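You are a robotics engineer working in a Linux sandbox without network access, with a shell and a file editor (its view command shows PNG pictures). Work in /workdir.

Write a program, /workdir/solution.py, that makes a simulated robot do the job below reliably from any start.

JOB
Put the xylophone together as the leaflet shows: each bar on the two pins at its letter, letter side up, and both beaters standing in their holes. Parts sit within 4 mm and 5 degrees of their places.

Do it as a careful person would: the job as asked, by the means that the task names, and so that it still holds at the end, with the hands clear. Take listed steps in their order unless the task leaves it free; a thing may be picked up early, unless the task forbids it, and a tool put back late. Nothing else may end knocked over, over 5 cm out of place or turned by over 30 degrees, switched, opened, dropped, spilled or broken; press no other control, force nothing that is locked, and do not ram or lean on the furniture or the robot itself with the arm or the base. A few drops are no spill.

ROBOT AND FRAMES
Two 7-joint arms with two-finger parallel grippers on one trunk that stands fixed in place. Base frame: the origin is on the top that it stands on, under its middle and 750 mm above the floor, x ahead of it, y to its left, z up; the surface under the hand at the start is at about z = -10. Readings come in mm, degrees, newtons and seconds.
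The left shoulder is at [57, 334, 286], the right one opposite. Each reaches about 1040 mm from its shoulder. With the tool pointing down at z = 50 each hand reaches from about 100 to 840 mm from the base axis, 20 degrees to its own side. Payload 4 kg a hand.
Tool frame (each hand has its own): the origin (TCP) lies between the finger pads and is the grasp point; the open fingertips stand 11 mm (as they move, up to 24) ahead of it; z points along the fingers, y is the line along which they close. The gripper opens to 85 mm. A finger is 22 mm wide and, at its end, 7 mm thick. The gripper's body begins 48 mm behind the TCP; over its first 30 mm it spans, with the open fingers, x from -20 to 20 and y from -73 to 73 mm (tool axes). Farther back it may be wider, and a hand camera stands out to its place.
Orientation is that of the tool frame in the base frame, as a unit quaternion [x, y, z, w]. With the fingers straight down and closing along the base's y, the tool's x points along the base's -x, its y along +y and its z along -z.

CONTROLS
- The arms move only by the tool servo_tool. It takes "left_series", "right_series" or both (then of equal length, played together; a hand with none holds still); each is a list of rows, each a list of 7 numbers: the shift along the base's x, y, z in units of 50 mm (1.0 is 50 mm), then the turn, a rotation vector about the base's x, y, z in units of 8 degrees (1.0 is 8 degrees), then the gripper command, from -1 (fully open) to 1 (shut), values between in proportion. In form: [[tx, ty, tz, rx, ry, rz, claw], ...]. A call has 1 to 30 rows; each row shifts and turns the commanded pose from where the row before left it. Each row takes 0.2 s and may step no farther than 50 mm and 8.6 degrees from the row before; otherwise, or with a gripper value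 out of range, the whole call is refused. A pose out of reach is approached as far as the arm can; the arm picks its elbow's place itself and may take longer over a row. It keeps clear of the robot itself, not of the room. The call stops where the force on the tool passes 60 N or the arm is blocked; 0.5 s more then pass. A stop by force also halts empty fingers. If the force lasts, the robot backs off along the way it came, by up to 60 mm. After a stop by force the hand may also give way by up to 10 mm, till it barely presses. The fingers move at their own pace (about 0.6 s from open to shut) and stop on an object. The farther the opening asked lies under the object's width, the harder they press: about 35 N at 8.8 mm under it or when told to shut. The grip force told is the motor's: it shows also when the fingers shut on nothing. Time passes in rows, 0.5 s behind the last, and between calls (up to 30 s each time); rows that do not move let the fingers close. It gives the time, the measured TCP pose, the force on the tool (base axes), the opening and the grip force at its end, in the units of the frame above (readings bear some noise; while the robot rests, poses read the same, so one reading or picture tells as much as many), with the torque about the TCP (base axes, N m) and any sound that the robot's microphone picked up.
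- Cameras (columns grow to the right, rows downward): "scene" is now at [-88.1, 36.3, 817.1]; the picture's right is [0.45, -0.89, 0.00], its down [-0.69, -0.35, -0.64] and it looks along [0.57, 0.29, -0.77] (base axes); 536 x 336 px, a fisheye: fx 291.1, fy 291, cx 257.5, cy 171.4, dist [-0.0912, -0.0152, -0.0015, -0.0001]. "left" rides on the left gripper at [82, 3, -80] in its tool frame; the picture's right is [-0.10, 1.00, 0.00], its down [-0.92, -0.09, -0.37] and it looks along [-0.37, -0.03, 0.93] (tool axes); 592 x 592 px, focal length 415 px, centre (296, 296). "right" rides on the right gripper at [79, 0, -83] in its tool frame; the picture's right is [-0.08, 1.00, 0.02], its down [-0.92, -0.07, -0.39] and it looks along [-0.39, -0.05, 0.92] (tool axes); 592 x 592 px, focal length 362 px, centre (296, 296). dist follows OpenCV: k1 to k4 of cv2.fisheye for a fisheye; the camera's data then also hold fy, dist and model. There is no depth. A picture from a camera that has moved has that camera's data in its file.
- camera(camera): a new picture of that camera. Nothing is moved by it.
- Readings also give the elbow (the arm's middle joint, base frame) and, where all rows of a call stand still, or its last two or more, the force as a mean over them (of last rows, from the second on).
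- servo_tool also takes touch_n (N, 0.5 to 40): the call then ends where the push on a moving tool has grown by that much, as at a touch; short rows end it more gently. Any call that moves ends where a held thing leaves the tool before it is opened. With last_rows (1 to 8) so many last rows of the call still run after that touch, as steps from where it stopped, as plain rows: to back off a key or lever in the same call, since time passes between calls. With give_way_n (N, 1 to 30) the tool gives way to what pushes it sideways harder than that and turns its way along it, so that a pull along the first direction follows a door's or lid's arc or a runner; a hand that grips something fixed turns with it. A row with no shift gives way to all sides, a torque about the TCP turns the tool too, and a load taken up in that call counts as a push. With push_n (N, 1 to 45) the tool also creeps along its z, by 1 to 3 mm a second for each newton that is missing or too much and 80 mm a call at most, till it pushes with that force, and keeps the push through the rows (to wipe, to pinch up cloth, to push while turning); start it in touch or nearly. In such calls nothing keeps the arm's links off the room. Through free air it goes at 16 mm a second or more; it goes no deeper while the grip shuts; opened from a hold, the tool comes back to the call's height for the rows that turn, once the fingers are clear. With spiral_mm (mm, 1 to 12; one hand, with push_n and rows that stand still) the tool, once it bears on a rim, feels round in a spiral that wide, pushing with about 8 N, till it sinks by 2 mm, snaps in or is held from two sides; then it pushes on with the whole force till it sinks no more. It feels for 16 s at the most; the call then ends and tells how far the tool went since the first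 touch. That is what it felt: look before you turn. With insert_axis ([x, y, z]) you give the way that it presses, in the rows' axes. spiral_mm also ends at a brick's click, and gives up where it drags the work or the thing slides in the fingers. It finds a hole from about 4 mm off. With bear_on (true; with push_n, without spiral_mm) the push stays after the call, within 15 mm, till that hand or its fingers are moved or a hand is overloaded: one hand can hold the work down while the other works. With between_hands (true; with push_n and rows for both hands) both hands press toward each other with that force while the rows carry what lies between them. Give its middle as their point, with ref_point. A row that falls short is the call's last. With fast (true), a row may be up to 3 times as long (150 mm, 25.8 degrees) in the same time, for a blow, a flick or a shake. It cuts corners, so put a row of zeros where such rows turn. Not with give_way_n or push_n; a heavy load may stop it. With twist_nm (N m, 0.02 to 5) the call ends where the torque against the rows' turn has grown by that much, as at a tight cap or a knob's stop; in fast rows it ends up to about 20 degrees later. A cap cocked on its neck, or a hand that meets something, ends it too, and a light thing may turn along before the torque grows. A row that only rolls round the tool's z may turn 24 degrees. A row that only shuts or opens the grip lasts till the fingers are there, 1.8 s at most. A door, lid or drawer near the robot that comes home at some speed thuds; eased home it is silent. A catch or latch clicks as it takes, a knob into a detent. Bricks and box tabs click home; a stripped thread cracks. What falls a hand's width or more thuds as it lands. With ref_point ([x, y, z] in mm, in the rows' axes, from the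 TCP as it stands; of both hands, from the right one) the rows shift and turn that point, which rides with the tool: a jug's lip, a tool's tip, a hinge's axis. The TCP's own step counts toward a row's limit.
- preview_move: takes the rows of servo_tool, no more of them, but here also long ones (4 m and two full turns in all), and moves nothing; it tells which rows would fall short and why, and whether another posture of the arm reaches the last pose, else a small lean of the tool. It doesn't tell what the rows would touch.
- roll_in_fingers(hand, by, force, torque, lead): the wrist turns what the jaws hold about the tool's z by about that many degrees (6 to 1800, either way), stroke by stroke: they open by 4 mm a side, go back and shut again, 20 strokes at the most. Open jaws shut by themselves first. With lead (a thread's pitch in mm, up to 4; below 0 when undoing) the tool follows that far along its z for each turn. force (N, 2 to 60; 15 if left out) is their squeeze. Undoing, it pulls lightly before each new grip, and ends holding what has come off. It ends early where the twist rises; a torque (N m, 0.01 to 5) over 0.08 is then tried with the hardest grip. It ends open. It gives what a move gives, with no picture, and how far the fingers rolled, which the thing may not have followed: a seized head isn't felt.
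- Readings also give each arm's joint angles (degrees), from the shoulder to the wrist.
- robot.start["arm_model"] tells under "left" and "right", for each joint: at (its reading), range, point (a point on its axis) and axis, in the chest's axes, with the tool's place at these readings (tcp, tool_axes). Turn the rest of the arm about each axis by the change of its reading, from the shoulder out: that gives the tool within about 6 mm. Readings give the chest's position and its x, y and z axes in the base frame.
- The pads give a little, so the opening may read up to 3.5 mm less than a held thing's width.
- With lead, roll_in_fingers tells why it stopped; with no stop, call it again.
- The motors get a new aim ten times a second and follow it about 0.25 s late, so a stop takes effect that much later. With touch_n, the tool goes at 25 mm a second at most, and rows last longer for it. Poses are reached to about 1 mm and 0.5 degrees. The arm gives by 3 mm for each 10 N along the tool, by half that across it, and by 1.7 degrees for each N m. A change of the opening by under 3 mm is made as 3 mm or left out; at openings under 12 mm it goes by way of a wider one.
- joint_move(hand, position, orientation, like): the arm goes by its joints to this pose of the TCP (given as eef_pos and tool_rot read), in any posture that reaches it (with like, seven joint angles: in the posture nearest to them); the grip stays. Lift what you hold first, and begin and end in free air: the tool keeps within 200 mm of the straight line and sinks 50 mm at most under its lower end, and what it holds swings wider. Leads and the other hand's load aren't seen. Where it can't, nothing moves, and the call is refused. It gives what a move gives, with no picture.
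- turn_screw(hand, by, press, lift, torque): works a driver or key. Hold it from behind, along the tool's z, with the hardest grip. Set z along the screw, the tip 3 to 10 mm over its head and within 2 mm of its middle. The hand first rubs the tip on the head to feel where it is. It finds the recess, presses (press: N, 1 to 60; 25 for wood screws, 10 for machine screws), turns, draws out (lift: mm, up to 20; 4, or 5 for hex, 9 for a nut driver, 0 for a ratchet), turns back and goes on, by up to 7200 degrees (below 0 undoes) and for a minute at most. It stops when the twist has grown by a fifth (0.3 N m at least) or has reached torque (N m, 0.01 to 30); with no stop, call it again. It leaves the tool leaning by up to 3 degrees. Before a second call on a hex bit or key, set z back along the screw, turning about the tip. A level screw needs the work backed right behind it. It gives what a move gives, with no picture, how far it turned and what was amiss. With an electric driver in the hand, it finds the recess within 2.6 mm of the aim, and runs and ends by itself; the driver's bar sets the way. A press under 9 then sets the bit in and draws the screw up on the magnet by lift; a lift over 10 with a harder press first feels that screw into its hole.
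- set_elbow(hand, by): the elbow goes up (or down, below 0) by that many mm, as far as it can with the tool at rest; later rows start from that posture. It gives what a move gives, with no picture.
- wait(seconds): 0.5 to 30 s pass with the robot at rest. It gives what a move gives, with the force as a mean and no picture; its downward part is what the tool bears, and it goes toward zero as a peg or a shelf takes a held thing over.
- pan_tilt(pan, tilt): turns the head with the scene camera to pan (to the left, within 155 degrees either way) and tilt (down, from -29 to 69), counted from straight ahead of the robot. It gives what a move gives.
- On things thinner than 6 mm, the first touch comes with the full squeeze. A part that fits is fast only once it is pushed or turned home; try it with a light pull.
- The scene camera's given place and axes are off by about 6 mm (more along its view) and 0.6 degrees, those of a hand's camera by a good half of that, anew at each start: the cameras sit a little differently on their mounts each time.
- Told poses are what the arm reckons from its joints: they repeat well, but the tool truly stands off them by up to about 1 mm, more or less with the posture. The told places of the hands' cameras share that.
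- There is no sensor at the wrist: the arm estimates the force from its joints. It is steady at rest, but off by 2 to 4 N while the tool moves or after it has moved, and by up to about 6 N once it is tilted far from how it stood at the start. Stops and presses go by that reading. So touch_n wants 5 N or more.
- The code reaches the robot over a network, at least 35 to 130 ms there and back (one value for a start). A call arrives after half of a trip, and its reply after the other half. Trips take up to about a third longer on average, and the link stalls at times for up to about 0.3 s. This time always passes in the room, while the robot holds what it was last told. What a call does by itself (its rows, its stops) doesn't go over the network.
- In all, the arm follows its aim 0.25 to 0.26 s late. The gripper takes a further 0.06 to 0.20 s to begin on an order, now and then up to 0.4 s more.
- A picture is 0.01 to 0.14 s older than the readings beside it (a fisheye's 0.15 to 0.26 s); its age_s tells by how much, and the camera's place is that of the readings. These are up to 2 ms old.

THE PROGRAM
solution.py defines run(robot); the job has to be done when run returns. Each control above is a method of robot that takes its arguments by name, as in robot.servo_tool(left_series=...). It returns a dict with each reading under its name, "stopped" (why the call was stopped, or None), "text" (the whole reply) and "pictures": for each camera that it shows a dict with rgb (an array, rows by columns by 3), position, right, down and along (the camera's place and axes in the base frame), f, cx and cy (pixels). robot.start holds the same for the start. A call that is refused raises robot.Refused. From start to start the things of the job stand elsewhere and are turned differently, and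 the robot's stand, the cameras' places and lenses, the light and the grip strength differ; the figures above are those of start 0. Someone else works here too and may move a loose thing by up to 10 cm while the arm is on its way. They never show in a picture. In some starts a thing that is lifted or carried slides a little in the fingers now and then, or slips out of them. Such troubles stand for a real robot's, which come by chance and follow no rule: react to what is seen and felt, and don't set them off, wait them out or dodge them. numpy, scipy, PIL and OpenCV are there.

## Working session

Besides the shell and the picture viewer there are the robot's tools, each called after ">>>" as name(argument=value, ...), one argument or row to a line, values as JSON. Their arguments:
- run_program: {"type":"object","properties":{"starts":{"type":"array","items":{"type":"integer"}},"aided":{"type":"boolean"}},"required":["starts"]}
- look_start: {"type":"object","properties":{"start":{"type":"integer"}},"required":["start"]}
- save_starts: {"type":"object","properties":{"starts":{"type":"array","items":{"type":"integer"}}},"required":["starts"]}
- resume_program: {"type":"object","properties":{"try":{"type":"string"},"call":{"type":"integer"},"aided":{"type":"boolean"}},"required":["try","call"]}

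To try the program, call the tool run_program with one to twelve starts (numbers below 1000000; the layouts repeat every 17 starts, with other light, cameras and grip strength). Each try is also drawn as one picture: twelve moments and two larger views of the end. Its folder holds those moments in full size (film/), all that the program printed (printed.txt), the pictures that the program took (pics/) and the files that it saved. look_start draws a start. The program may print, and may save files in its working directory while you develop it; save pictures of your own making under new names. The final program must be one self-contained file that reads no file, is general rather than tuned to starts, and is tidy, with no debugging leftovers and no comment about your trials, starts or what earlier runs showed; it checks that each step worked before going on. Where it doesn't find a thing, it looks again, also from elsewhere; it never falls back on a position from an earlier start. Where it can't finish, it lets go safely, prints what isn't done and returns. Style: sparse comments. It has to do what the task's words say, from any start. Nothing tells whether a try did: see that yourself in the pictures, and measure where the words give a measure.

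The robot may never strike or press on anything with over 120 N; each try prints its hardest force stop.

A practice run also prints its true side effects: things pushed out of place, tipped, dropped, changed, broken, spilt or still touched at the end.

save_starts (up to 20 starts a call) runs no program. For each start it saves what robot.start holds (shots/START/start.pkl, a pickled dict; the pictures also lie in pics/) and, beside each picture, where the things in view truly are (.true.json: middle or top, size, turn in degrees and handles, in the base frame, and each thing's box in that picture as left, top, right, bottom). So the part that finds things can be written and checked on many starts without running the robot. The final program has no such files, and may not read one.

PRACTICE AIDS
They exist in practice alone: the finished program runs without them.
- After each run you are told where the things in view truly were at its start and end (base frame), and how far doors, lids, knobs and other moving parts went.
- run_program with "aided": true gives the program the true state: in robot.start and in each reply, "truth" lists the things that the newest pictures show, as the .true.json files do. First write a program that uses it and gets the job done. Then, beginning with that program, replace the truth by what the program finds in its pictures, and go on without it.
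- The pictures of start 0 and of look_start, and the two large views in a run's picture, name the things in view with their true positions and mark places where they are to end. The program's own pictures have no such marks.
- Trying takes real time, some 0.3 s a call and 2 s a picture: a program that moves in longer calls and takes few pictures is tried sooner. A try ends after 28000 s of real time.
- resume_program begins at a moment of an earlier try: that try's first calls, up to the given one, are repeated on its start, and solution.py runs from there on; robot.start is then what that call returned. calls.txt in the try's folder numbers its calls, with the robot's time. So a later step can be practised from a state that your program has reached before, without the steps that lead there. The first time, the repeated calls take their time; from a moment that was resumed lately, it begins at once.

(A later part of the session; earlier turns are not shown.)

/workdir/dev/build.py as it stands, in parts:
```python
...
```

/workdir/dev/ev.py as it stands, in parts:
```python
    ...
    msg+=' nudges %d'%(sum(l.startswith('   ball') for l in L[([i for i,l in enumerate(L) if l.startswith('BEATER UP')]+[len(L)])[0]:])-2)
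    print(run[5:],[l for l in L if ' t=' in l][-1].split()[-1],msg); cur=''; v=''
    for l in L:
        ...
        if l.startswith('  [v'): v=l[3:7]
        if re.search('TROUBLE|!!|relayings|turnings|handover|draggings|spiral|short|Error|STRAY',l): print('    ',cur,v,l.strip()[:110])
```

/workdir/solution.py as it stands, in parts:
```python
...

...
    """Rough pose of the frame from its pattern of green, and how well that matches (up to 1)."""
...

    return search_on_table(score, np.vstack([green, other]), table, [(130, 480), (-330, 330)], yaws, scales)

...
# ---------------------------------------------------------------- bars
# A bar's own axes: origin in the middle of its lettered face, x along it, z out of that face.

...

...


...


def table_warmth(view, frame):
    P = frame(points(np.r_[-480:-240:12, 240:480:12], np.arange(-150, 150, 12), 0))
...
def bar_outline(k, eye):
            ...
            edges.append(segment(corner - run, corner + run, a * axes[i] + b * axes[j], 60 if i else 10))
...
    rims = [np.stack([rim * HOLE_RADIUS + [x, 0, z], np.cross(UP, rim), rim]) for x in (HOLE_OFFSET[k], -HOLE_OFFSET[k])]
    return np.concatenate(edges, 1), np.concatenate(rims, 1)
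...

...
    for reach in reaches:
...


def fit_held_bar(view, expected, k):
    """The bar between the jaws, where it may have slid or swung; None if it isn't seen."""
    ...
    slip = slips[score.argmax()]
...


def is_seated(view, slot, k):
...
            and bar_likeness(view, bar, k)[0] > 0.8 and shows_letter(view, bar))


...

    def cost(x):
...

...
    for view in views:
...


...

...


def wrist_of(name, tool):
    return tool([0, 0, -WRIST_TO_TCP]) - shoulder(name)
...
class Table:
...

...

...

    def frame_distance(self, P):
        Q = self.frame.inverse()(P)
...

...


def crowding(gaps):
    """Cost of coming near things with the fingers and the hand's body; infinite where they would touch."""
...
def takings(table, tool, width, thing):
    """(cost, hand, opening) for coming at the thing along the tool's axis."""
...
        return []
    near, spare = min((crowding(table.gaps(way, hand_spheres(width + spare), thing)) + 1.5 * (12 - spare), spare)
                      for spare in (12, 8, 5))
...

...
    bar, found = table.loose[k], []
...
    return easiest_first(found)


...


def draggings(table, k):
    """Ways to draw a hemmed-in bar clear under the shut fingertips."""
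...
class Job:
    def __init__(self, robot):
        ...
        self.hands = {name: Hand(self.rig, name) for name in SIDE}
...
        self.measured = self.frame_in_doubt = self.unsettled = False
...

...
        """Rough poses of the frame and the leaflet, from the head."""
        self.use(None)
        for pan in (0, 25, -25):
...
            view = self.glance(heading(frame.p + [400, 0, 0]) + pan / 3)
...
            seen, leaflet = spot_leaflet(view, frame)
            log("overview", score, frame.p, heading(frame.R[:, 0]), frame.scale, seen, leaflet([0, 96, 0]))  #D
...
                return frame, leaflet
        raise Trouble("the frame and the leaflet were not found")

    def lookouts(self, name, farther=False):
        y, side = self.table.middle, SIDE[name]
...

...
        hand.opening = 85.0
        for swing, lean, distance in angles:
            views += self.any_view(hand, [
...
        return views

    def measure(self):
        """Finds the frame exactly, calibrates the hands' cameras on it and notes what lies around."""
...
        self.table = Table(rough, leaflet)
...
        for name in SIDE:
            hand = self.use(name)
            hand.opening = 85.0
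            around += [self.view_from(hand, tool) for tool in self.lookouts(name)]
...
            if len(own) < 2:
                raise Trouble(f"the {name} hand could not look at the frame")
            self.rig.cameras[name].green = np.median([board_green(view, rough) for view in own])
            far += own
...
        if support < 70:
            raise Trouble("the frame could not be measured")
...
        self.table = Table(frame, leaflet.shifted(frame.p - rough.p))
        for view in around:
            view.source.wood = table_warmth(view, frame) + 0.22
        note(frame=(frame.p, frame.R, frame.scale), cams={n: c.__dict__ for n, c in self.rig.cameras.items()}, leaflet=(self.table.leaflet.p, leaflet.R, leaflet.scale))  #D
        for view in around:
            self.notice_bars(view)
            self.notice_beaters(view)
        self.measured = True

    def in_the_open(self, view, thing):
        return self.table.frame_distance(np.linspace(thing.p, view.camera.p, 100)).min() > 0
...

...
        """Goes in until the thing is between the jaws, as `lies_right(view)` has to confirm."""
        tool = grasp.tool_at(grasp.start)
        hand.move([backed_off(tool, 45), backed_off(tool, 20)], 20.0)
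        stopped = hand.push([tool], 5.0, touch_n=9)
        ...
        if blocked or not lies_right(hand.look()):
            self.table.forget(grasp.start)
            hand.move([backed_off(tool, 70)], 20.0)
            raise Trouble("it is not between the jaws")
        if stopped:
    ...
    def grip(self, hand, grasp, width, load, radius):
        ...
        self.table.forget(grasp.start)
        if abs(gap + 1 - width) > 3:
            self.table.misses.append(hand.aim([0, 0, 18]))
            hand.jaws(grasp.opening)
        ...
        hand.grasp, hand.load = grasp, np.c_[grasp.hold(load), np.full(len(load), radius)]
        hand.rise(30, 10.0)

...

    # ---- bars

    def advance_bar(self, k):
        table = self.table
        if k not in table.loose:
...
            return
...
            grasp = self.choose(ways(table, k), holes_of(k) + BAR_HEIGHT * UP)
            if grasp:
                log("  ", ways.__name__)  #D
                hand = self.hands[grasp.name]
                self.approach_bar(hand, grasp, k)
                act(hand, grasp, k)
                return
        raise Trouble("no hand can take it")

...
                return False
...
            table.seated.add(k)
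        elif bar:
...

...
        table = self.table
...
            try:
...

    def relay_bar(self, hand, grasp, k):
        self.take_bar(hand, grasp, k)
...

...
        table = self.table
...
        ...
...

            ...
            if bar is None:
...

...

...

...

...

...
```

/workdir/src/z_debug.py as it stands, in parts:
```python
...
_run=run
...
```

```bash
cd /workdir && cp -r src /tmp/src_bak1 && cat > /tmp/e.py <<'EOF'
import sys; sys.path.insert(0,'dev')
from ed import *
# ---- calibration, frame tracking
sub('c_','def spot_frame(view, table, scales):','def spot_frame(view, table, yaws, scales):')
sub('c_','[(130, 480), (-330, 330)], [(-140, -40), (40, 140)], scales)','[(130, 480), (-330, 330)], yaws, scales)')
between('i_','    def overview(','    def lookouts','''    def overview(self, z, yaws, scales, least):
        """Rough poses of the frame and the leaflet, from the head."""
        self.use(None)
        for pan in (0, 25, -25):
            _, frame = spot_frame(self.glance(pan), z, yaws, scales)
            view = self.glance(heading(frame.p + [400, 0, 0]) + pan / 3)
            score, frame = spot_frame(view, z, yaws, scales)
            seen, leaflet = spot_leaflet(view, frame)
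            log("overview", score, frame.p, heading(frame.R[:, 0]), frame.scale, seen, leaflet([0, 96, 0]))  #D
            if score > least and seen > 0.5:
                return frame, leaflet
        raise Trouble("the frame and the leaflet were not found")

''')
between('i_','    def frame_views(','    def in_the_open','''    def views_of(self, hand, target, angles):
        """Views of a point from round it, each given as a swing, a lean and a distance."""
        toward, views = heading(target - shoulder(hand.name)), []
        hand.opening = 85.0
        for swing, lean, distance in angles:
            views += self.any_view(hand, [
                hand.viewpoint(target, distance + farther, toward + SIDE[hand.name] * swing * share, lean + more)
                for more in (0, 8, -12, 25) for share in (1, 0.6) for farther in (0, 80)])
        return views

    def measure(self):
        """Finds the frame exactly, calibrates the hands' cameras on it and notes what lies around."""
        rough, leaflet = self.overview(-5, [(-140, -40), (40, 140)], (0.88, 1.12), 0.55)
        self.table = Table(rough, leaflet)
        around, far, near = [], [], []
        for name in SIDE:
            hand = self.use(name)
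            hand.opening = 85.0
            around += [self.view_from(hand, tool) for tool in self.lookouts(name)]
            own = self.views_of(hand, rough(30 * UP), ((80, 25, 330), (0, -12, 330), (0, 15, 380), (-80, 25, 330)))
            if len(own) < 2:
                raise Trouble(f"the {name} hand could not look at the frame")
            self.rig.cameras[name].green = np.median([board_green(view, rough) for view in own])
            far += own
            near += self.views_of(hand, rough(30 * UP), [(0, 10, 230)])
        frame, support = calibrate(far, rough, (24, 20, 16, 12, 9, 6, 4, 3))
        if support < 70:
            raise Trouble("the frame could not be measured")
        frame, _ = calibrate(far + near + around, frame, (10, 7, 5, 3, 2, 2))
        log("calibrated", len(far), frame.p, heading(frame.R[:, 0]), round(frame.scale * 100, 2), support)  #D
        self.table = Table(frame, leaflet.shifted(frame.p - rough.p))
        for view in around:
            view.source.wood = table_warmth(view, frame) + 0.22
        note(frame=(frame.p, frame.R, frame.scale), cams={n: c.__dict__ for n, c in self.rig.cameras.items()}, leaflet=(self.table.leaflet.p, leaflet.R, leaflet.scale))  #D
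        for view in around:
            self.notice_bars(view)
            self.notice_beaters(view)
        self.measured = True

''')
between('i_','    def track_frame(','    # ---- bars','')
between('i_','    def line_up_bar(','            error = goal','''    def slot_in_view(self, view, k):
        """The slot as this view shows it; near views tell little about the way along the frame, so that counts less."""
        table = self.table
        frame, support = refit_frame(view, table.frame, table.seated | {k}, 2)
        slot = frame @ table.frame.inverse() @ table.slot(k)
        along, across, _ = (slot.p - table.slot(k).p) @ frame.R
        log("   frame", along, across, turn_between(table.frame.R, frame.R)[2], support)  #D
        if support < 15 or abs(across) > 3.5:
            raise Trouble("the frame is not where it was")
        return Pose(table.slot(k).p + frame.R @ [np.clip(along, -1.6, 1.6) / 2, across, 0], slot.R, slot.scale)

    def line_up_bar(self, hand, grasp, k, height):
        """Holds the bar over its pins; the bar and the frame are measured in the same picture."""
        for tolerance in (0.7, 0.9, 1.1, 1.3, 1.5):
            view, tool = hand.look(), hand.pose()
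            bar = fit_held_bar(view, tool @ grasp.hold, k)
            if bar is None:
                raise Trouble("it is not seen in the jaws")
            grasp.hold = tool.inverse() @ bar
            grasp.goal = same_way_round(self.slot_in_view(view, k), bar)
            goal = grasp.goal.shifted(height * UP)
''')
sub('i_','''        frame = fit_socket(view, table.frame, socket)
        if not frame:
            raise Trouble("its hole is not where it was")
        seat = grasp.tool_at(grasp.goal).shifted(frame.p - table.frame.p)
''','''        frame = fit_socket(view, table.frame, socket)
        if not frame and refit_frame(view, table.frame, table.seated, 1)[1] < 10:
            raise Trouble("the frame is not where it was")
        seat = grasp.tool_at(grasp.goal).shifted((frame or table.frame).p - table.frame.p)
''')
between('i_','    def relocate_frame(','    def inspect_bars','''    def confirm_frame(self):
        """Whether a hand finds the frame about where it is thought to be; a small shift is followed."""
        table = self.table
        for view in self.views_of(self.use(nearer_hand(table.frame.p)), table.frame(30 * UP), [(0, 15, 380)]):
            frame, support = refit_frame(view, table.frame, table.seated, 8)
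            log("   confirm", table.frame.inverse()(frame.p), turn_between(table.frame.R, frame.R)[2], support)  #D
            if support >= 120 - 7 * len(table.seated):
                if apart(frame, table.frame, LETTERS) > 2:
                    table.frame = Pose([*frame.p[:2], table.frame.p[2]], frame.R, frame.scale)
                return True
        return False

    def relocate_frame(self):
        table, was = self.table, self.table.frame
        if not self.confirm_frame():
            yaws = heading(was.R[:, 0]) + np.array([-50, 50])
            table.frame, table.leaflet = self.overview(was.p[2], [yaws], (was.scale, was.scale + 0.001), 0.3)
            if not self.confirm_frame():
                table.frame = was
                raise Trouble("the frame was not found again")

''')
sub('i_','''                self.track_frame(view, table.seated)
''','')
sub('i_','''        if self.frame_in_doubt:
            self.relocate_frame()''','''        if self.frame_in_doubt:
            self.frame_in_doubt = False
            self.relocate_frame()''')

# ---- bars that lie anyhow
sub('d_','''def table_warmth(''','''def bar_corners(k, margin, count=2):
    half = np.array([BAR_LENGTH[k], BAR_WIDTH, BAR_HEIGHT]) / 2 + margin
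    return points(np.linspace(-1, 1, count), [-1, 1], [-1, 1]) * half - BAR_HEIGHT / 2 * UP


def rolled(quarters):
    """A bar's pose from the middle of its uppermost face when it has rolled by so many quarter turns."""
    height = BAR_WIDTH if quarters % 2 else BAR_HEIGHT
    return Pose(-height / 2 * UP, turn([90 * quarters, 0, 0])) @ Pose(BAR_HEIGHT / 2 * UP, np.eye(3))


def table_warmth(''')
sub('d_',"origin in the middle of its upper face, x along it","origin in the middle of its lettered face, x along it")
sub('d_','''    rim = circle(32)
    rims = [np.stack([rim * HOLE_RADIUS + [x, 0, 0], np.cross(UP, rim), rim])''','''    rim, z = circle(32), 0 if eye[2] > 0 else -BAR_HEIGHT
    rims = [np.stack([rim * HOLE_RADIUS + [x, 0, z], np.cross(UP, rim), rim])''')
sub('d_','''def fit_held_bar(''','''def fit_bar(views, bar, k, sigma, reaches, x=(0,) * 6):
    """The bar as the views show it near this pose, and how many points on its edges and on its rims bear that out."""
    x = np.array(x, float)
    for reach in reaches:
        matches = [BarMatch(view, bar.nudged(x), k, reach) for view in views]
        x = robust_step(lambda y: np.concatenate([match.residuals(bar.nudged(y)) for match in matches]), x, sigma, reach / 3)
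    support = np.sum([match.support(bar.nudged(x)) for match in matches], 0)
    log("   bar fit", x, support)  #D
    return bar.nudged(x), *support


def fit_held_bar(''')
between('d_','''    x = np.array([slip[0], 0, slip[1], 0, slip[2], 0])''',None,'''    bar, border, rims = fit_bar([view], expected, k, [20, 2, 10, 0.3, 20, 2], (10, 8, 6, 4, 3, 3), [slip[0], 0, slip[1], 0, slip[2], 0])
    return bar if border >= 30 and rims >= 14 else None


def is_seated(view, slot, k):
    bar, border, rims = fit_bar([view], slot, k, [1.5, 1.5, 1, 0.1, 0.5, 1.5], (7, 5, 3, 2))
    log("   seated", bar_likeness(view, bar, k)[0], shows_letter(view, bar))  #D
    return (border + rims >= 40 and apart(bar, slot, holes_of(k)) < 4.5
            and bar_likeness(view, bar, k)[0] > 0.8 and shows_letter(view, bar))


def spot_stray_bar(views, k, place, scale, known):
    """Rough pose of a bar that lies anyhow near a place on the table: it covers wood that the `known` boxes leave over."""
    def wood(P):
        pixels = [view.project(P) for view in views]
        return np.mean([sample(image, q) * view.shows(q) for view, image, q in zip(views, images, pixels)], 0) ** 2

    def cost(x):
        R = Rotation.from_euler("ZYX", x[3:].T, degrees=True).as_matrix()
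        return -wood(model @ R.transpose(0, 2, 1) + (place + x[:3].T)[:, None]).mean(1)

    images, model = [], scale * (bar_corners(k, -1.5, 14) + BAR_HEIGHT / 2 * UP)
    for view in views:
        worth = np.ones_like(view.warmth)
        for corners in known:
            cv2.fillConvexPoly(worth, cv2.convexHull(view.project(corners).round().astype(np.int32)), 0.5)
        images.append(cv2.GaussianBlur(worth * (view.warmth > view.source.wood), (0, 0), 1.2))
    cells = points(np.arange(-180, 181, 4), np.arange(-180, 181, 4), np.arange(7, 85, 5))
    hits = cells[np.argsort(wood(place + cells))[-600:]]
    random = np.random.default_rng(0)
    a, b = random.choice(hits, (2, 300))
    guesses = np.c_[(a + b) / 2, heading((b - a).T), random.uniform(-10, 10, 300), random.uniform(-45, 135, 300)]
    best = differential_evolution(cost, [(-220, 220), (-220, 220), (5, 90), (-200, 200), (-40, 40), (-60, 150)], init=guesses,
                                  maxiter=150, tol=1e-3, seed=0, polish=False, vectorized=True, updating="deferred")
    log("   stray", best.x, -best.fun)  #D
    middle = Pose(place + best.x[:3], Rotation.from_euler("ZYX", best.x[3:], degrees=True).as_matrix(), scale)
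    return middle @ Pose(BAR_HEIGHT / 2 * UP, np.eye(3)) if -best.fun > 0.3 else None


def fit_stray_bar(views, rough, k):
    """The exact pose of a bar that lies anyhow, lettered face and all; None if the views don't bear it out."""
    bar, border, rims = fit_bar(views, rough, k, [5, 5, 5, 15, 5, 5], (8, 6, 4, 3, 2, 2))
    facing = [unit(view.camera.p - bar.p) @ bar.R[:, 2] for view in views]
    best = np.abs(facing).argmax()
    bar = bar if facing[best] > 0 else bar @ rolled(2)
    bar = bar if shows_letter(views[best], bar) else bar @ rolled(2)
    return bar if border + rims >= 40 * len(views) else None


def refit_stray_bar(view, expected, k):
    bar, border, rims = fit_bar([view], expected, k, [3, 3, 3, 0.5, 0.5, 0.5], (12, 8, 5, 3))
    return bar if border + rims >= 35 else None


''')
sub('f_','''    def frame_distance(''','''    def lies_flat(self, bar):
        heights = self.frame.inverse()(bar(points([-50, 50], [-12, 12], 0)))[:, 2]
        return bar.R[2, 2] > 0 and np.abs(heights - BAR_HEIGHT).max() < 2.5

    def woodwork(self):
        """Corners of the known things that may have a bar's colour."""
        rails = [np.vstack([rail_point(k, side, 0) + points(0, [-11, 11], [BOARD_TOP, SEAT]) for k in (-0.8, 11.8)]) for side in (1, -1)]
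        bars = [*self.loose.items(), *((k, self.slot(k)) for k in self.seated)]
        return [*map(self.frame, rails + [points(BLOCK_X, BLOCK_Y, [BOARD_TOP, BLOCK_TOP])]), *(bar(bar_corners(k, 1.5)) for k, bar in bars)]

    def frame_distance(''')
sub('h_','''    way = [backed_off(tool, by) for by in (0, 20, 70)]
''','''    way, spheres = [backed_off(tool, by) for by in (0, 20, 70)], hand_spheres(width)
    if (tool(spheres[:, :3])[:, 2] - spheres[:, 3]).min() < table.frame.p[2]:
        return []
''')
sub('h_','''def draggings(''','''def turnings(table, k):
    """Ways to take a bar that lies anyhow and hold it out with its lettered face toward the other hand."""
    bar, found = table.loose[k], []
    for quarters, yaw, lean, along, depth in itertools.product(range(1, 4), (0, 180), (0, 15, 30), (-20, 20, -38, 38), (11, 7)):
        hold = spun(pinch(lean, along, depth * bar.scale, bar.scale), yaw * UP) @ rolled(quarters)
        tool = bar @ hold.inverse()
        for cost, name, opening in takings(table, tool, width_held(hold), bar) if tool.R[2, 2] < -0.6 else ():
            for camera_side in (0, 180):
                R = turn([-SIDE[name] * (45 if quarters % 2 else 90), 0, 0]) @ pointing(camera_side, lean)
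                offer = Pose([340, 0, 270], R)
                taker = opposite(name)
                effort = strain(name, offer) + strain(taker, offer @ hold @ receiving(offer @ hold, hold).inverse())
                if (offer @ hold).R[1, 2] * SIDE[taker] > 0.5:
                    found.append(Grasp(cost + effort + 0.6 * lean + abs(along) - 4 * depth, name, opening, hold, bar, offer @ hold))
    return easiest_first(found)


def receiving(bar, other_hold):
    """The hold, from the lettered side, on a bar that the other hand holds out."""
    taken = other_hold.inverse()([0, 0, 18])[0] * bar.scale
    forward = np.sign(bar.R[0, 0])
    return spun(pinch(0, forward * (taken - 56 * np.sign(taken)), 11, bar.scale), 90 * (1 - forward) * UP)


def draggings(''')
sub('h_','''def crowding(''','''def width_held(hold):
    return np.abs(hold.R[1]) @ [0, BAR_WIDTH, BAR_HEIGHT] * hold.scale


def crowding(''')
sub('f_','''def wrist_of(''','''def opposite(name):
    return "right" if name == "left" else "left"


def wrist_of(''')
between('i_','    def advance_bar(','    def relay_bar','''    def advance_bar(self, k):
        table = self.table
        if k not in table.loose:
            self.look_for_bar(k)
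        if k in table.seated:
            return
        plans = (mountings, self.mount_bar), (bar_relayings, self.relay_bar), (draggings, self.drag_bar)
        for ways, act in plans if table.loose[k].R[2, 2] > 0.7 else [(turnings, self.turn_bar)]:
            grasp = self.choose(ways(table, k), holes_of(k) + BAR_HEIGHT * UP)
            if grasp:
                log("  ", ways.__name__)  #D
                hand = self.hands[grasp.name]
                self.approach_bar(hand, grasp, k)
                act(hand, grasp, k)
                return
        raise Trouble("no hand can take it")

    def study_bar(self, k, place):
        """Looks from several sides for the bar near this place, however it lies; tells whether it was found."""
        table, hand = self.table, self.use(nearer_hand(place))
        for distance in (380, 260):
            place = np.array([*place[:2], table.frame.p[2]])
            views = self.views_of(hand, place, ((80, -5, distance), (0, 25, distance), (-80, -5, distance)))
            rough = len(views) > 1 and spot_stray_bar(views, k, place, table.frame.scale, table.woodwork())
            note2(table, k, place)  #D
            if not rough:
                return False
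            place = rough.p
        bar = fit_stray_bar(views, rough, k)
        log("   STRAY", bar and (bar(-7 * UP), Rotation.from_matrix(bar.R).as_euler("ZYX", degrees=True)))  #D
        if bar and apart(same_way_round(bar, table.slot(k)), table.slot(k), holes_of(k)) < 4:
            table.seated.add(k)
        elif bar:
            table.loose[k] = bar
        return bool(bar)

    def look_for_bar(self, k):
        """Looks where the last mishap was, then for a bar that lies flat, then closely all over the table."""
        table = self.table
        if self.mishap is None or not self.study_bar(k, self.mishap):
            try:
                self.search(lambda: k in table.loose)
            except NotFound:
                if not any(self.study_bar(k, place) for place in points([260, 480], table.middle + np.linspace(-450, 450, 4), 0)):
                    raise

    def approach_bar(self, hand, grasp, k):
        table, view = self.table, self.view_from(hand, backed_off(grasp.tool_at(grasp.start), 70))
        flat = table.lies_flat(grasp.start)
        bar = self.notice_bars(view).get(k) if flat else refit_stray_bar(view, grasp.start, k)
        if not bar:
            del table.loose[k]
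            raise Trouble("it is not where it was seen")
        bar = table.loose[k] = same_way_round(bar @ rolled(2) if flat and not shows_letter(view, bar) else bar, grasp.start)
        if apart(bar, grasp.start, holes_of(k)) > 6:
            raise Trouble("it does not lie as it seemed to")
        grasp.start = bar

    def take_bar(self, hand, grasp, k, fit=fit_held_bar):
        def lies_right(view):
            seen = fit(view, bar, k)
            return seen and apart(seen, bar, holes_of(k)) < 6

        bar = grasp.start
        self.reach_for(hand, grasp, lies_right)
        body = points(np.linspace(-0.5, 0.5, 11) * (BAR_LENGTH[k] - 14), [-6, 6], -7)
        self.grip(hand, grasp, width_held(grasp.hold), body, 8.0)

    def turn_bar(self, hand, grasp, k):
        """The other hand takes the bar over from its lettered side and lays it down."""
        table, taker, offer = self.table, self.hands[opposite(hand.name)], grasp.tool_at(grasp.goal)
        hold = receiving(grasp.goal, grasp.hold)
        spots = free_spots(table, grasp.start, table.slot(k), Pose(BAR_HEIGHT * UP, np.eye(3)), bar_rim(k), (0, 90, 180, 270))
        spot = first(spot for spot in spots for cost, name, _ in takings(table, spot @ hold.inverse(), BAR_WIDTH, grasp.start)
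                     if name == taker.name and cost < 15)
        if not spot:
            raise Trouble("there is no room to lay it down")
        onward = Grasp(0, taker.name, 40.0, hold, spot, spot)
        self.take_bar(hand, grasp, k, refit_stray_bar)
        hand.travel(table, offer)
        bar = refit_stray_bar(hand.look(), hand.pose() @ grasp.hold, k)
        if not bar:
            raise Trouble("it is not seen in the jaws")
        taker.opening = 46.0
        taker.travel(table, backed_off(onward.tool_at(bar), 70))
        taker.move([onward.tool_at(bar)], 5.0, touch_n=12)
        if abs(taker.jaws(0) - width_held(hold)) < 4:
            taker.grasp, taker.load = onward, np.c_[(hold @ grasp.hold.inverse())(hand.load[:, :3]), hand.load[:, 3]]
        else:
            hand, taker = taker, hand
        log("   handover", taker.reading("finger_gap"), taker.reading("wrist_force"), hand.reading("wrist_force")); self.rig.look("scene")  #D
        hand.let_go(46)
        hand.move([backed_off(hand.aim, 90)], 15.0)
        hand.park()
        self.lay_down(taker, taker.grasp.start)
        self.mishap = taker.aim.p
        self.notice_bars(taker.look())

''')
sub('i_','''    def reach_for(self, hand, tool, lies_right):
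        """Goes in until the thing is between the jaws, as `lies_right(view)` has to confirm."""
''','''    def reach_for(self, hand, grasp, lies_right):
        """Goes in until the thing is between the jaws, as `lies_right(view)` has to confirm."""
        tool = grasp.tool_at(grasp.start)
''')
sub('i_','''            hand.move([backed_off(tool, 70)], 20.0)
            raise Trouble("it is not between''','''            self.table.forget(grasp.start)
            hand.move([backed_off(tool, 70)], 20.0)
            raise Trouble("it is not between''')
sub('i_','''        tool = grasp.tool_at(beater)
        if not lies_right(self.view_from(hand, backed_off(tool, 70))):
            raise Trouble("it is not where it was seen")
        self.reach_for(hand, tool, lies_right)''','''        if not lies_right(self.view_from(hand, backed_off(grasp.tool_at(beater), 70))):
            raise Trouble("it is not where it was seen")
        self.reach_for(hand, grasp, lies_right)''')
sub('i_','''        if abs(gap + 1 - width) > 3:
            self.table.misses''','''        self.table.forget(grasp.start)
        if abs(gap + 1 - width) > 3:
            self.table.misses''')
sub('i_','''        self.table.forget(grasp.start)
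        hand.rise(30, 10.0)''','''        hand.rise(30, 10.0)''')
sub('i_','self.table, self.abandoned, self.troubles = None, [], {}','self.table, self.mishap, self.abandoned, self.troubles = None, None, [], {}')
between('i_','    def recover(','        if self.frame_in_doubt','''    def recover(self):
        """Draws the hands back and lays down what they still hold."""
        for hand in sorted(self.hands.values(), key=lambda hand: bool(hand.grasp)):
            if not hand.parked:
                self.rig.look("scene"); hand.look()  #D
                if hand.grasp and hand.reading("finger_gap") > 4:
                    self.abandoned.append(hand.grasp)
                    self.hands[opposite(hand.name)].park()
                    hand.push([within_reach(hand.name, hand.aim.shifted(np.clip(300 - hand.aim.p[2], 0, 50) * UP))], 20.0)
                    self.lay_down(hand, hand.grasp.start)
                else:
                    hand.let_go(hand.opening)
                    hand.push([within_reach(hand.name, backed_off(hand.aim, np.clip(320 - hand.aim.p[2], 0, 50)))], 20.0)
                self.mishap = hand.aim([0, 0, 70])
''')
sub('z_','def note(**k)','''def note2(table,k,place): pickle.dump((k,place,table.woodwork()),open(f'stray{_N[0]:03d}.pk','wb'))
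def note(**k)''')
EOF
python3 /tmp/e.py && cat >> src/z_debug.py <<'EOF'
DROPS=0
if DROPS:
    _rng=np.random.default_rng(DROPS); _dropped=set(); _take=Job.take_bar
    def take_bar(self,hand,grasp,k,*a):
        _take(self,hand,grasp,k,*a)
        if k in _dropped or k%2!=DROPS%2: return
        _dropped.add(k); g=grasp.tool_at(grasp.goal); d=unit((g.p-hand.aim.p)*[1,1,0])*_rng.uniform(0,90)
        up=hand.aim.shifted(_rng.uniform(45,70)*UP); roll=_rng.uniform(25,50)*_rng.choice([-1,1])
        hand.push([within_reach(hand.name,p) for p in (up,spun(up.shifted(d),[roll,0,0]))],25.)
        hand.jaws(50); hand.push([within_reach(hand.name,up.shifted(d))],25.); hand.jaws(0)
        raise Trouble('TEST DROP')
    Job.take_bar=take_bar
EOF
sed -i 's/^DROPS=0/DROPS=2/' src/z_debug.py && sed -i "s/relayings|draggings/relayings|turnings|handover|draggings/" dev/ev.py && python3 dev/build.py && python3 -m py_compile solution.py && python3 --version && grep -n "track_frame\|frame_views" src/*.py; cat > /tmp/t.py <<'EOF'
import sys; sys.path.insert(0,'dev')
from t1 import *
run='runs/019_start13'; F,cams,Lf=cal(run); tb=Table(F,Lf); tb.seated=set(range(10))
V=[load(f'{run}/v{i:03d}.pkl',cams) for i in (71,72,73)]
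tb.loose.update({k:b for k,b in find_bars(V[1],F(14*UP)[2],F.scale).items() if k==11}); print(tb.loose.keys())
t=time.time(); r=spot_stray_bar(V,10,np.array([400,130,F.p[2]]),F.scale,tb.woodwork()); print(time.time()-t)
b=fit_stray_bar(V,r,10); print(b(-7*UP),b.R[:,2])
tb.loose[10]=b; t=time.time(); G=turnings(tb,10); print(time.time()-t,len(G))
for g in G[:4]:
    h=receiving(g.goal,g.hold); print(g.cost,g.name,g.opening,g.tool_at(g.start).p,g.tool_at(g.goal).R[:,2],upright_joints(g.name,g.tool_at(g.goal)),(g.goal@h.inverse()).p,upright_joints(opposite(g.name),g.goal@h.inverse()))
EOF
python3 /tmp/t.py
```

```text
Python 3.13.15
dict_keys([11])
   stray [ 20.11  22.94  11.97 -71.07   1.52  86.21] 0.9765265583992004
0.2764008045196533
   bar fit [-0.51  1.7  -0.14  2.64  0.28  2.29] [419  65]
[420.2  153.5    4.55] [-0.94 -0.33  0.02]
0.14276528358459473 90
-11.890786204925426 left 26.938225784513456 [413.96 172.86  29.88] [ 0.   -0.71 -0.71] [ 21.65   9.48   0.   122.98 -62.26  47.95  22.55] [396.   -32.58 266.37] [ 13.16  14.97   0.   116.28 -58.29  54.04  25.24]
-11.89078620492542 right 26.938225784513463 [427.18 135.11  30.41] [-0.    0.71 -0.71] [ 21.65   9.48   0.   122.98 -62.26  47.95  22.55] [396.    32.58 266.37] [ 13.16  14.97   0.   116.28 -58.29  54.04  25.24]
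-10.912911584236149 left 26.938225784513456 [427.18 135.11  30.41] [ 0.   -0.71 -0.71] [ 21.65   9.48   0.   122.98 -62.26  47.95  22.55] [284.   -32.58 266.37] [ 19.33   1.92   0.   132.83 -63.18  48.39  26.33]
-10.912911584236134 right 26.938225784513463 [413.96 172.86  29.88] [-0.    0.71 -0.71] [ 21.65   9.48   0.   122.98 -62.26  47.95  22.55] [284.    32.58 266.37] [ 19.33   1.92   0.   132.83 -63.18  48.39  26.33]
```

>>> run_program(
  starts=[5,6,7],
  aided=true,
)

```text
start 5: the program ran to its end; ended at 3957 s after 2757 calls; force stops 0; side effects: none; picture: runs/020_start5/film.png
truly, at the start (base frame, mm): xylophone frame middle [257.0, -107.0, 32.0], turned -86.0 degrees; low c note bar middle [200.0, 208.0, 6.0], turned 88.0 degrees; low d note bar middle [217.0, -432.0, 6.0], turned -83.0 degrees; low e note bar middle [165.0, -607.0, 6.0], turned 87.0 degrees; low f note bar middle [339.0, 214.0, 6.0], turned -176.0 degrees; low g note bar middle [567.0, 147.0, 6.0], turned 80.0 degrees; low a note bar middle [282.0, -376.0, 6.0], turned 99.0 degrees; low h note bar middle [275.0, -547.0, 6.0], turned -102.0 degrees; high c note bar middle [234.0, -499.0, 6.0], turned 78.0 degrees; high d note bar middle [286.0, 327.0, 6.0], turned 112.0 degrees; high e note bar middle [272.0, 409.0, 6.0], turned 67.0 degrees; high f note bar middle [170.0, 144.0, 6.0], turned 94.0 degrees; high g note bar middle [204.0, 263.0, 6.0], turned 89.0 degrees; beater middle [423.0, -504.0, 18.0], turned 18.0 degrees; beater middle [470.0, -492.0, 8.0], turned -159.0 degrees; leaflet middle [545.0, -149.0, 126.0], turned -71.0 degrees
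truly, at the end (base frame, mm): xylophone frame middle [257.0, -107.0, 32.0], turned -86.0 degrees; low c note bar middle [253.0, 71.0, 46.0], turned -86.0 degrees; low d note bar middle [257.0, 38.0, 46.0], turned -85.0 degrees; low e note bar middle [259.0, 6.0, 46.0], turned 94.0 degrees; low f note bar middle [261.0, -27.0, 46.0], turned 94.0 degrees; low g note bar middle [345.0, 169.0, 15.0], turned -96.0 degrees; low a note bar middle [266.0, -90.0, 46.0], turned 93.0 degrees; low h note bar middle [267.0, -123.0, 46.0], turned -86.0 degrees; high c note bar middle [270.0, -155.0, 46.0], turned 94.0 degrees; high d note bar middle [414.0, 129.0, 6.0], turned -163.0 degrees; high e note bar middle [273.0, -220.0, 46.0], turned 94.0 degrees; high f note bar middle [276.0, -252.0, 46.0], turned 94.0 degrees; high g note bar middle [279.0, -284.0, 46.0], turned 94.0 degrees; beater middle [366.0, -280.0, 103.0], turned -62.0 degrees; beater middle [363.0, -223.0, 103.0], turned -97.0 degrees
Not done: bar G (it is not between the jaws).
Not done: bar d (it is not between the jaws).

start 6: the program ran to its end; ended at 1817 s after 1932 calls; force stops 0; side effects: gl bar11 was dropped, not set down; picture: runs/020_start6/film.png
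truly, at the start (base frame, mm): xylophone frame middle [305.0, -132.0, 33.0], turned 90.0 degrees; low c note bar middle [186.0, -552.0, 6.0], turned 72.0 degrees; low d note bar middle [247.0, -502.0, 6.0], turned -94.0 degrees; low e note bar middle [268.0, 173.0, 6.0], turned 89.0 degrees; low f note bar middle [256.0, 126.0, 6.0], turned 90.0 degrees; low g note bar middle [227.0, 243.0, 6.0], turned -94.0 degrees; low a note bar middle [226.0, -400.0, 6.0], turned -86.0 degrees; low h note bar middle [329.0, -642.0, 6.0], turned 78.0 degrees; high c note bar middle [273.0, 306.0, 6.0], turned -81.0 degrees; high d note bar middle [523.0, 178.0, 6.0], turned 172.0 degrees; high e note bar middle [251.0, -456.0, 6.0], turned 87.0 degrees; high f note bar middle [413.0, 189.0, 6.0], turned -14.0 degrees; high g note bar middle [233.0, 402.0, 6.0], turned -78.0 degrees; beater middle [405.0, -480.0, 18.0], turned -20.0 degrees; beater middle [447.0, -500.0, 18.0], turned 160.0 degrees; leaflet middle [552.0, -158.0, 130.0], turned -91.0 degrees
truly, at the end (base frame, mm): xylophone frame middle [305.0, -132.0, 33.0], turned 90.0 degrees; low c note bar middle [296.0, -321.0, 48.0], turned 90.0 degrees; low d note bar middle [296.0, -286.0, 48.0], turned -90.0 degrees; low e note bar middle [296.0, -252.0, 48.0], turned -90.0 degrees; low f note bar middle [296.0, -218.0, 48.0], turned 89.0 degrees; low g note bar middle [212.0, 192.0, 6.0], turned 86.0 degrees; low a note bar middle [297.0, -149.0, 48.0], turned -90.0 degrees; low h note bar middle [297.0, -115.0, 48.0], turned 90.0 degrees; high c note bar middle [296.0, -81.0, 48.0], turned -89.0 degrees; high d note bar middle [296.0, -45.0, 48.0], turned -90.0 degrees; high e note bar middle [296.0, -12.0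, 48.0], turned 90.0 degrees; high f note bar middle [386.0, 161.0, 6.0], turned -8.0 degrees; high g note bar middle [295.0, 57.0, 48.0], turned 90.0 degrees; beater middle [405.0, -480.0, 18.0], turned -20.0 degrees; beater middle [197.0, 65.0, 109.0], turned -40.0 degrees
Not done: bar C (the right hand could not withdraw).
Not done: bar D (the right hand could not withdraw).
Not done: bar E (the right hand could not withdraw).
Not done: bar F (the right hand could not withdraw).
Not done: bar G (no hand can take it).
Not done: bar A (the right hand could not withdraw).
Not done: bar H (the right hand could not withdraw).
Not done: bar c (the right hand could not withdraw).
Not done: bar d (the right hand could not withdraw).
Not done: bar e (the right hand could not withdraw).
Not done: bar f (the right hand could not withdraw).
Not done: bar g (the right hand could not withdraw).
Not done: beater (the right hand could not withdraw).
Not done: beater (the right hand could not withdraw).

start 7: the program ran to its end; ended at 2720 s after 2089 calls; force stops 0; side effects: none; picture: runs/020_start7/film.png
truly, at the start (base frame, mm): xylophone frame middle [328.0, 99.0, 33.0], turned -98.0 degrees; low d note bar middle [218.0, -333.0, 6.0], turned 89.0 degrees; low e note bar middle [229.0, -209.0, 6.0], turned 98.0 degrees; low f note bar middle [435.0, 428.0, 6.0], turned 3.0 degrees; low g note bar middle [271.0, -277.0, 6.0], turned -85.0 degrees; low a note bar middle [261.0, 421.0, 6.0], turned 82.0 degrees; low h note bar middle [298.0, 482.0, 6.0], turned -103.0 degrees; high c note bar middle [274.0, 362.0, 6.0], turned -94.0 degrees; high d note bar middle [163.0, -423.0, 6.0], turned 58.0 degrees; high e note bar middle [553.0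, 374.0, 6.0], turned -6.0 degrees; high g note bar middle [123.0, -152.0, 6.0], turned -95.0 degrees; beater middle [429.0, -266.0, 18.0], turned 114.0 degrees; beater middle [462.0, -295.0, 8.0], turned -53.0 degrees; leaflet middle [589.0, 49.0, 139.0], turned -91.0 degrees; beater rest middle [408.0, -312.0, 10.0], turned -119.0 degrees
truly, at the end (base frame, mm): xylophone frame middle [328.0, 99.0, 33.0], turned -98.0 degrees; low c note bar middle [310.0, 598.0, 6.0], turned -65.0 degrees; low d note bar middle [356.0, 243.0, 47.0], turned 82.0 degrees; low e note bar middle [352.0, 212.0, 47.0], turned 82.0 degrees; low f note bar middle [347.0, 178.0, 47.0], turned 82.0 degrees; low g note bar middle [343.0, 146.0, 47.0], turned -98.0 degrees; low a note bar middle [339.0, 115.0, 47.0], turned 82.0 degrees; low h note bar middle [334.0, 81.0, 47.0], turned 83.0 degrees; high c note bar middle [330.0, 50.0, 47.0], turned -98.0 degrees; high d note bar middle [326.0, 17.0, 47.0], turned 82.0 degrees; high e note bar middle [321.0, -16.0, 47.0], turned 84.0 degrees; high f note bar middle [317.0, -48.0, 47.0], turned 83.0 degrees; high g note bar middle [313.0, -81.0, 47.0], turned -98.0 degrees; beater middle [410.0, -39.0, 105.0], turned 117.0 degrees; beater middle [402.0, -96.0, 105.0], turned 135.0 degrees
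Not done: bar C (it is not between the jaws).
```

```bash
cd /workdir && python3 - <<'EOF'
s=open('dev/ev.py').read()
s=s.replace("cur=''; v=''","cur=''; v=''; cnt={}")
s=s.replace("print('    ',cur,v,l.strip()[:110])","""
            key=(cur,re.sub(r'[-\\d. ]+','',l)); cnt[key]=cnt.get(key,0)+1
            if cnt[key]<=2: print('  ',cur,v,re.sub(r' +',' ',l.strip().replace('array',''))[:100])""")
open('dev/ev.py','w').write(s)
EOF
python3 dev/ev.py 020 | head -130
```

```text
020_start5 t=3953]  BAD G 244 BAD d 349 frame moved 0.9 bars<=2.1 beaters [(0.4, 0), (0.7, 0)] nudges 6
   BAR C v017 TROUBLE TEST DROP
   BAR C v025 STRAY (([209.38, 197.84, 11.19]), ([-16.16, 0.01, 89.7 ]))
   BAR C v025 turnings
   BAR C v028 handover 23.8 [-0.1 1.6 1.9] [-1.3 0.2 1.5]
   BAR D v038 TROUBLE it is not seen in the jaws
   BAR D v047 STRAY (([ 217.36, -431.12, 3.3 ]), ([-173.2 , -0.1 , -57.03]))
   BAR D v047 turnings
   BAR D v049 TROUBLE the jaws missed it
   BAR D v057 STRAY (([ 217.82, -435.66, 3.64]), ([ 8.32, 0.22, 57.87]))
   BAR D v057 turnings
   BAR D v059 TROUBLE the jaws missed it
   BAR D v069 TROUBLE it is not between the jaws
   BAR D v088 TROUBLE it is not where it was seen
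   BAR D v097 TROUBLE it is not where it was seen
   BAR E v110 TROUBLE TEST DROP
   BAR E v117 STRAY None
   BAR E v134 STRAY None
   BAR E v158 STRAY (([ 519.53, -254.19, 59.18]), ([105.88, -0.56, -86.01]))
   BAR E v158 TROUBLE no hand can take it
   BAR E v160 TROUBLE no hand can take it
   BAR G v179 TROUBLE TEST DROP
   BAR G v187 STRAY (([556.21, 138.96, 4.84]), ([153.5 , -4.58, -59.22]))
   BAR G v187 turnings
   BAR G v188 TROUBLE it is not where it was seen
   BAR G v196 TROUBLE it is not between the jaws
   BAR G v204 STRAY (([469.01, 162.12, 5.63]), ([150.99, 5.45, -62.08]))
   BAR G v204 turnings
   BAR G v205 TROUBLE it is not where it was seen
   BAR H v250 TROUBLE TEST DROP
   BAR H v258 STRAY (([ 240.75, -618.65, 19.75]), ([ 4.53, -13.36, -61.39]))
   BAR H v258 turnings
   BAR H v259 TROUBLE it is not where it was seen
   BAR H v266 STRAY None
   BAR H v269 TROUBLE it is not between the jaws
   BAR H v276 STRAY None
   BAR H v279 TROUBLE it is not between the jaws
   BAR H v290 !! 1722.80 stopped in row 1 (right hand): the held thing left the tool; the commanded pose is now th
   BAR H v290 TROUBLE the jaws missed it
   BAR H v298 STRAY (([ 247.31, -651.16, 7.99]), ([-178.15, 0.73, -2. ]))
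   BAR H v308 draggings
   BAR d v322 TROUBLE TEST DROP
   BAR d v330 STRAY (([274.6 , 303.18, 11.3 ]), ([ 10. , 0.14, -89.95]))
   BAR d v330 turnings
   BAR d v333 handover 24.1 [-1. -0.6 3.9] [-0.1 2.5 -1.6]
   BAR d v341 TROUBLE it is not between the jaws
   BAR d v349 STRAY (([406.94, 120.29, -0.72]), ([-89.11, 18.39, -77.18]))
   BAR d v349 turnings
   BAR d v350 TROUBLE it is not between the jaws
   BAR d v368 TROUBLE it is not where it was seen
   BAR d v377 TROUBLE it is not where it was seen
   BAR f v395 TROUBLE TEST DROP
   BAR f v403 STRAY (([177.01, 110.72, 11.09]), ([ 2.36, 0.28, 90.12]))
   BAR f v403 turnings
   BAR f v406 handover 23.8 [-1.5 0. 0.7] [-0.6 1. 0.7]
   BEATER 2 v434 TROUBLE the frame is not where it was
   BEATER 2 v444 TROUBLE the frame is not where it was
   BEATER 2 v453 TROUBLE it is not seen in the jaws
   BAR G v486 TROUBLE it does not lie as it seemed to
   BAR G v492 TROUBLE the frame is not where it was
   BAR G v504 handover 13.5 [-1.5 -4. -7.7] [-0.7 4.8 9. ]
   BAR G v505 short [396.8 97.9 327.6] [399.47 100.32 333.45] [ 18.5 8.7 19.1 111.6 -52. 70.9 23.5]
   BAR G v505 TROUBLE the left hand fell short of its goal
   BAR G v518 handover 23.8 [-0.5 0.4 1.8] [0.6 0.1 0. ]
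   BAR G v527 TROUBLE it is not between the jaws
   BAR d v582 TROUBLE the jaws missed it
   BAR d v619 TROUBLE the jaws missed it
020_start6 t=1814]  BAD G 387 BAD f 171 frame moved 0.6 bars<=1.3 beaters [(521.3, 90), (6.7, 5)] nudges -2
   BAR C v017 TROUBLE TEST DROP
   BAR C v025 STRAY (([ 200.05, -544.51, -1.38]), ([-10.69, -0.2 , -80.96]))
   BAR C v025 turnings
   BAR C v026 TROUBLE it is not between the jaws
   BAR C v034 STRAY None
   BAR E v049 TROUBLE TEST DROP
   BAR E v057 STRAY (([272.71, 125.14, 25.67]), ([175.56, 0.01, 89.06]))
   BAR E v057 turnings
   BAR E v060 handover 25.2 [-1.8 2.2 -0.2] [-0.8 0.5 2.5]
   BAR G v074 TROUBLE TEST DROP
   BAR G v082 STRAY (([211.94, 190.36, 1.49]), ([ -2.79, -3.71, 119.12]))
   BAR G v082 turnings
   BAR G v083 TROUBLE it is not where it was seen
   BAR G v091 STRAY (([212.12, 190.87, 1.1 ]), ([ 177.1 , 4.18, -117.52]))
   BAR G v091 turnings
   BAR G v092 TROUBLE it is not where it was seen
   BAR G v118 TROUBLE no hand can take it
   BAR G v120 TROUBLE no hand can take it
   BAR H v131 TROUBLE TEST DROP
   BAR H v138 STRAY None
   BAR d v153 TROUBLE TEST DROP
   BAR d v161 STRAY (([474.79, 157.82, 11.4 ]), ([-83.67, 0.15, -90.24]))
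   BAR d v161 turnings
   BAR d v164 handover 25.2 [0.2 2.8 4.8] [ 0. -2.6 -3.7]
   BAR f v178 TROUBLE TEST DROP
   BAR f v186 STRAY (([373.09, 163.78, 5.66]), ([-100.55, 5.98, -69.87]))
   BAR f v186 turnings
   BAR f v187 TROUBLE it is not where it was seen
   BAR f v195 STRAY (([377.36, 162.65, 11. ]), ([-97.43, -0.61, 97.5 ]))
   BAR f v195 turnings
   BAR f v197 TROUBLE the jaws missed it
   BAR f v206 TROUBLE it is not where it was seen
   BAR f v234 TROUBLE it is not between the jaws
   BEATER 1 v256 preview 22 short: row 1 (row 1: the arm would meet the robot's body; short by 82.0 mm and 0.0 degree
   BEATER 1 v256 preview 22 short: row 1, 2 (row 1: the arm would meet the robot's body; short by 132.0 mm and 0.0 de
   BEATER 1 v256 preview 22 short: row 1, 2, 3 (row 1: the arm would meet the robot's body; short by 213.0 mm and 0.0
   BEATER 1 v256 preview 22 short: row 1, 2 (row 1: the arm would meet the robot's body; short by 117.0 mm and 0.0 de
   BEATER 1 v256 preview 21 short: row 1 (row 1: the arm would meet the robot's body; short by 19.0 mm and 0.0 degree
   BEATER 1 v256 preview 22 short: row 1 (row 1: the arm would meet the robot's body; short by 4.0 mm and 0.0 degrees
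   BEATER 1 v256 preview 9 short: row 1 (row 1: the arm would meet the robot's body; short by 4.0 mm and 0.0 degrees;
   BEATER 1 v256 preview 9 short: row 1, 2, 3 (row 1: the arm would meet the robot's body; short by 134.0 mm and 0.0 
   BEATER 1 v256 preview 9 short: row 1, 2 (row 1: the arm would meet the robot's body; short by 82.0 mm and 0.0 degr
   BEATER 1 v256 preview 9 short: row 1, 2, 3, 4, 5, 6 (row 1: the arm would meet the robot's body; short by 213.0 mm
   BEATER 1 v256 TROUBLE it does not stand in its hole
   BEATER 1 v258 preview 19 short: row 1, 2 (row 1: the arm would meet the robot's body; short by 63.0 mm and 0.0 deg
   BEATER 1 v258 preview 19 short: row 1, 2, 3, 4 (row 1: the arm would meet the robot's body; short by 192.0 mm and 
   BEATER 1 v258 preview 19 short: row 1, 2, 3, 4 (row 1: the arm would meet the robot's body; short by 192.0 mm and 
   BEATER 1 v258 preview 19 short: row 1, 2, 3, 4, 5, 6 (row 1: the arm would meet the robot's body; short by 253.0 m
   BEATER 1 v258 preview 19 short: row 1, 2, 3, 4, 5 (row 1: the arm would meet the robot's body; short by 253.0 mm a
   BEATER 1 v258 preview 19 short: row 1, 2, 3, 4, 5 (row 1: the arm would meet the robot's body; short by 253.0 mm a
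   BEATER 1 v258 TROUBLE it is not where it was seen
   BEATER 1 v260 TROUBLE the right hand could not withdraw
   BEATER 1 v262 TROUBLE the right hand could not withdraw
   BEATER 2 v272 TROUBLE the right hand could not withdraw
   BEATER 2 v274 TROUBLE the right hand could not withdraw
   BEATER 2 v288 preview 14 short: row 1, 2 (row 1: the arm would meet the robot's body; short by 124.0 mm and 0.0 de
   BEATER 2 v288 preview 14 short: row 1, 2 (row 1: the arm would meet the robot's body; short by 174.0 mm and 0.0 de
   BEATER 2 v288 preview 14 short: row 1, 2, 3 (row 1: the arm would meet the robot's body; short by 254.0 mm and 0.0
   BEATER 2 v288 preview 14 short: row 1, 2, 3 (row 1: the arm would meet the robot's body; short by 216.0 mm and 0.0
   BEATER 2 v288 preview 16 short: row 1, 2, 3, 4 (row 1: the arm would meet the robot's body; short by 254.0 mm and 
   BEATER 2 v288 preview 14 short: row 1, 2, 3, 4, 5 (row 1: the arm would meet the robot's body; short by 324.0 mm a
   BEATER 2 v288 preview 15 short: row 1, 2, 3, 4, 5 (row 1: the arm would meet the robot's body; short by 324.0 mm a
```

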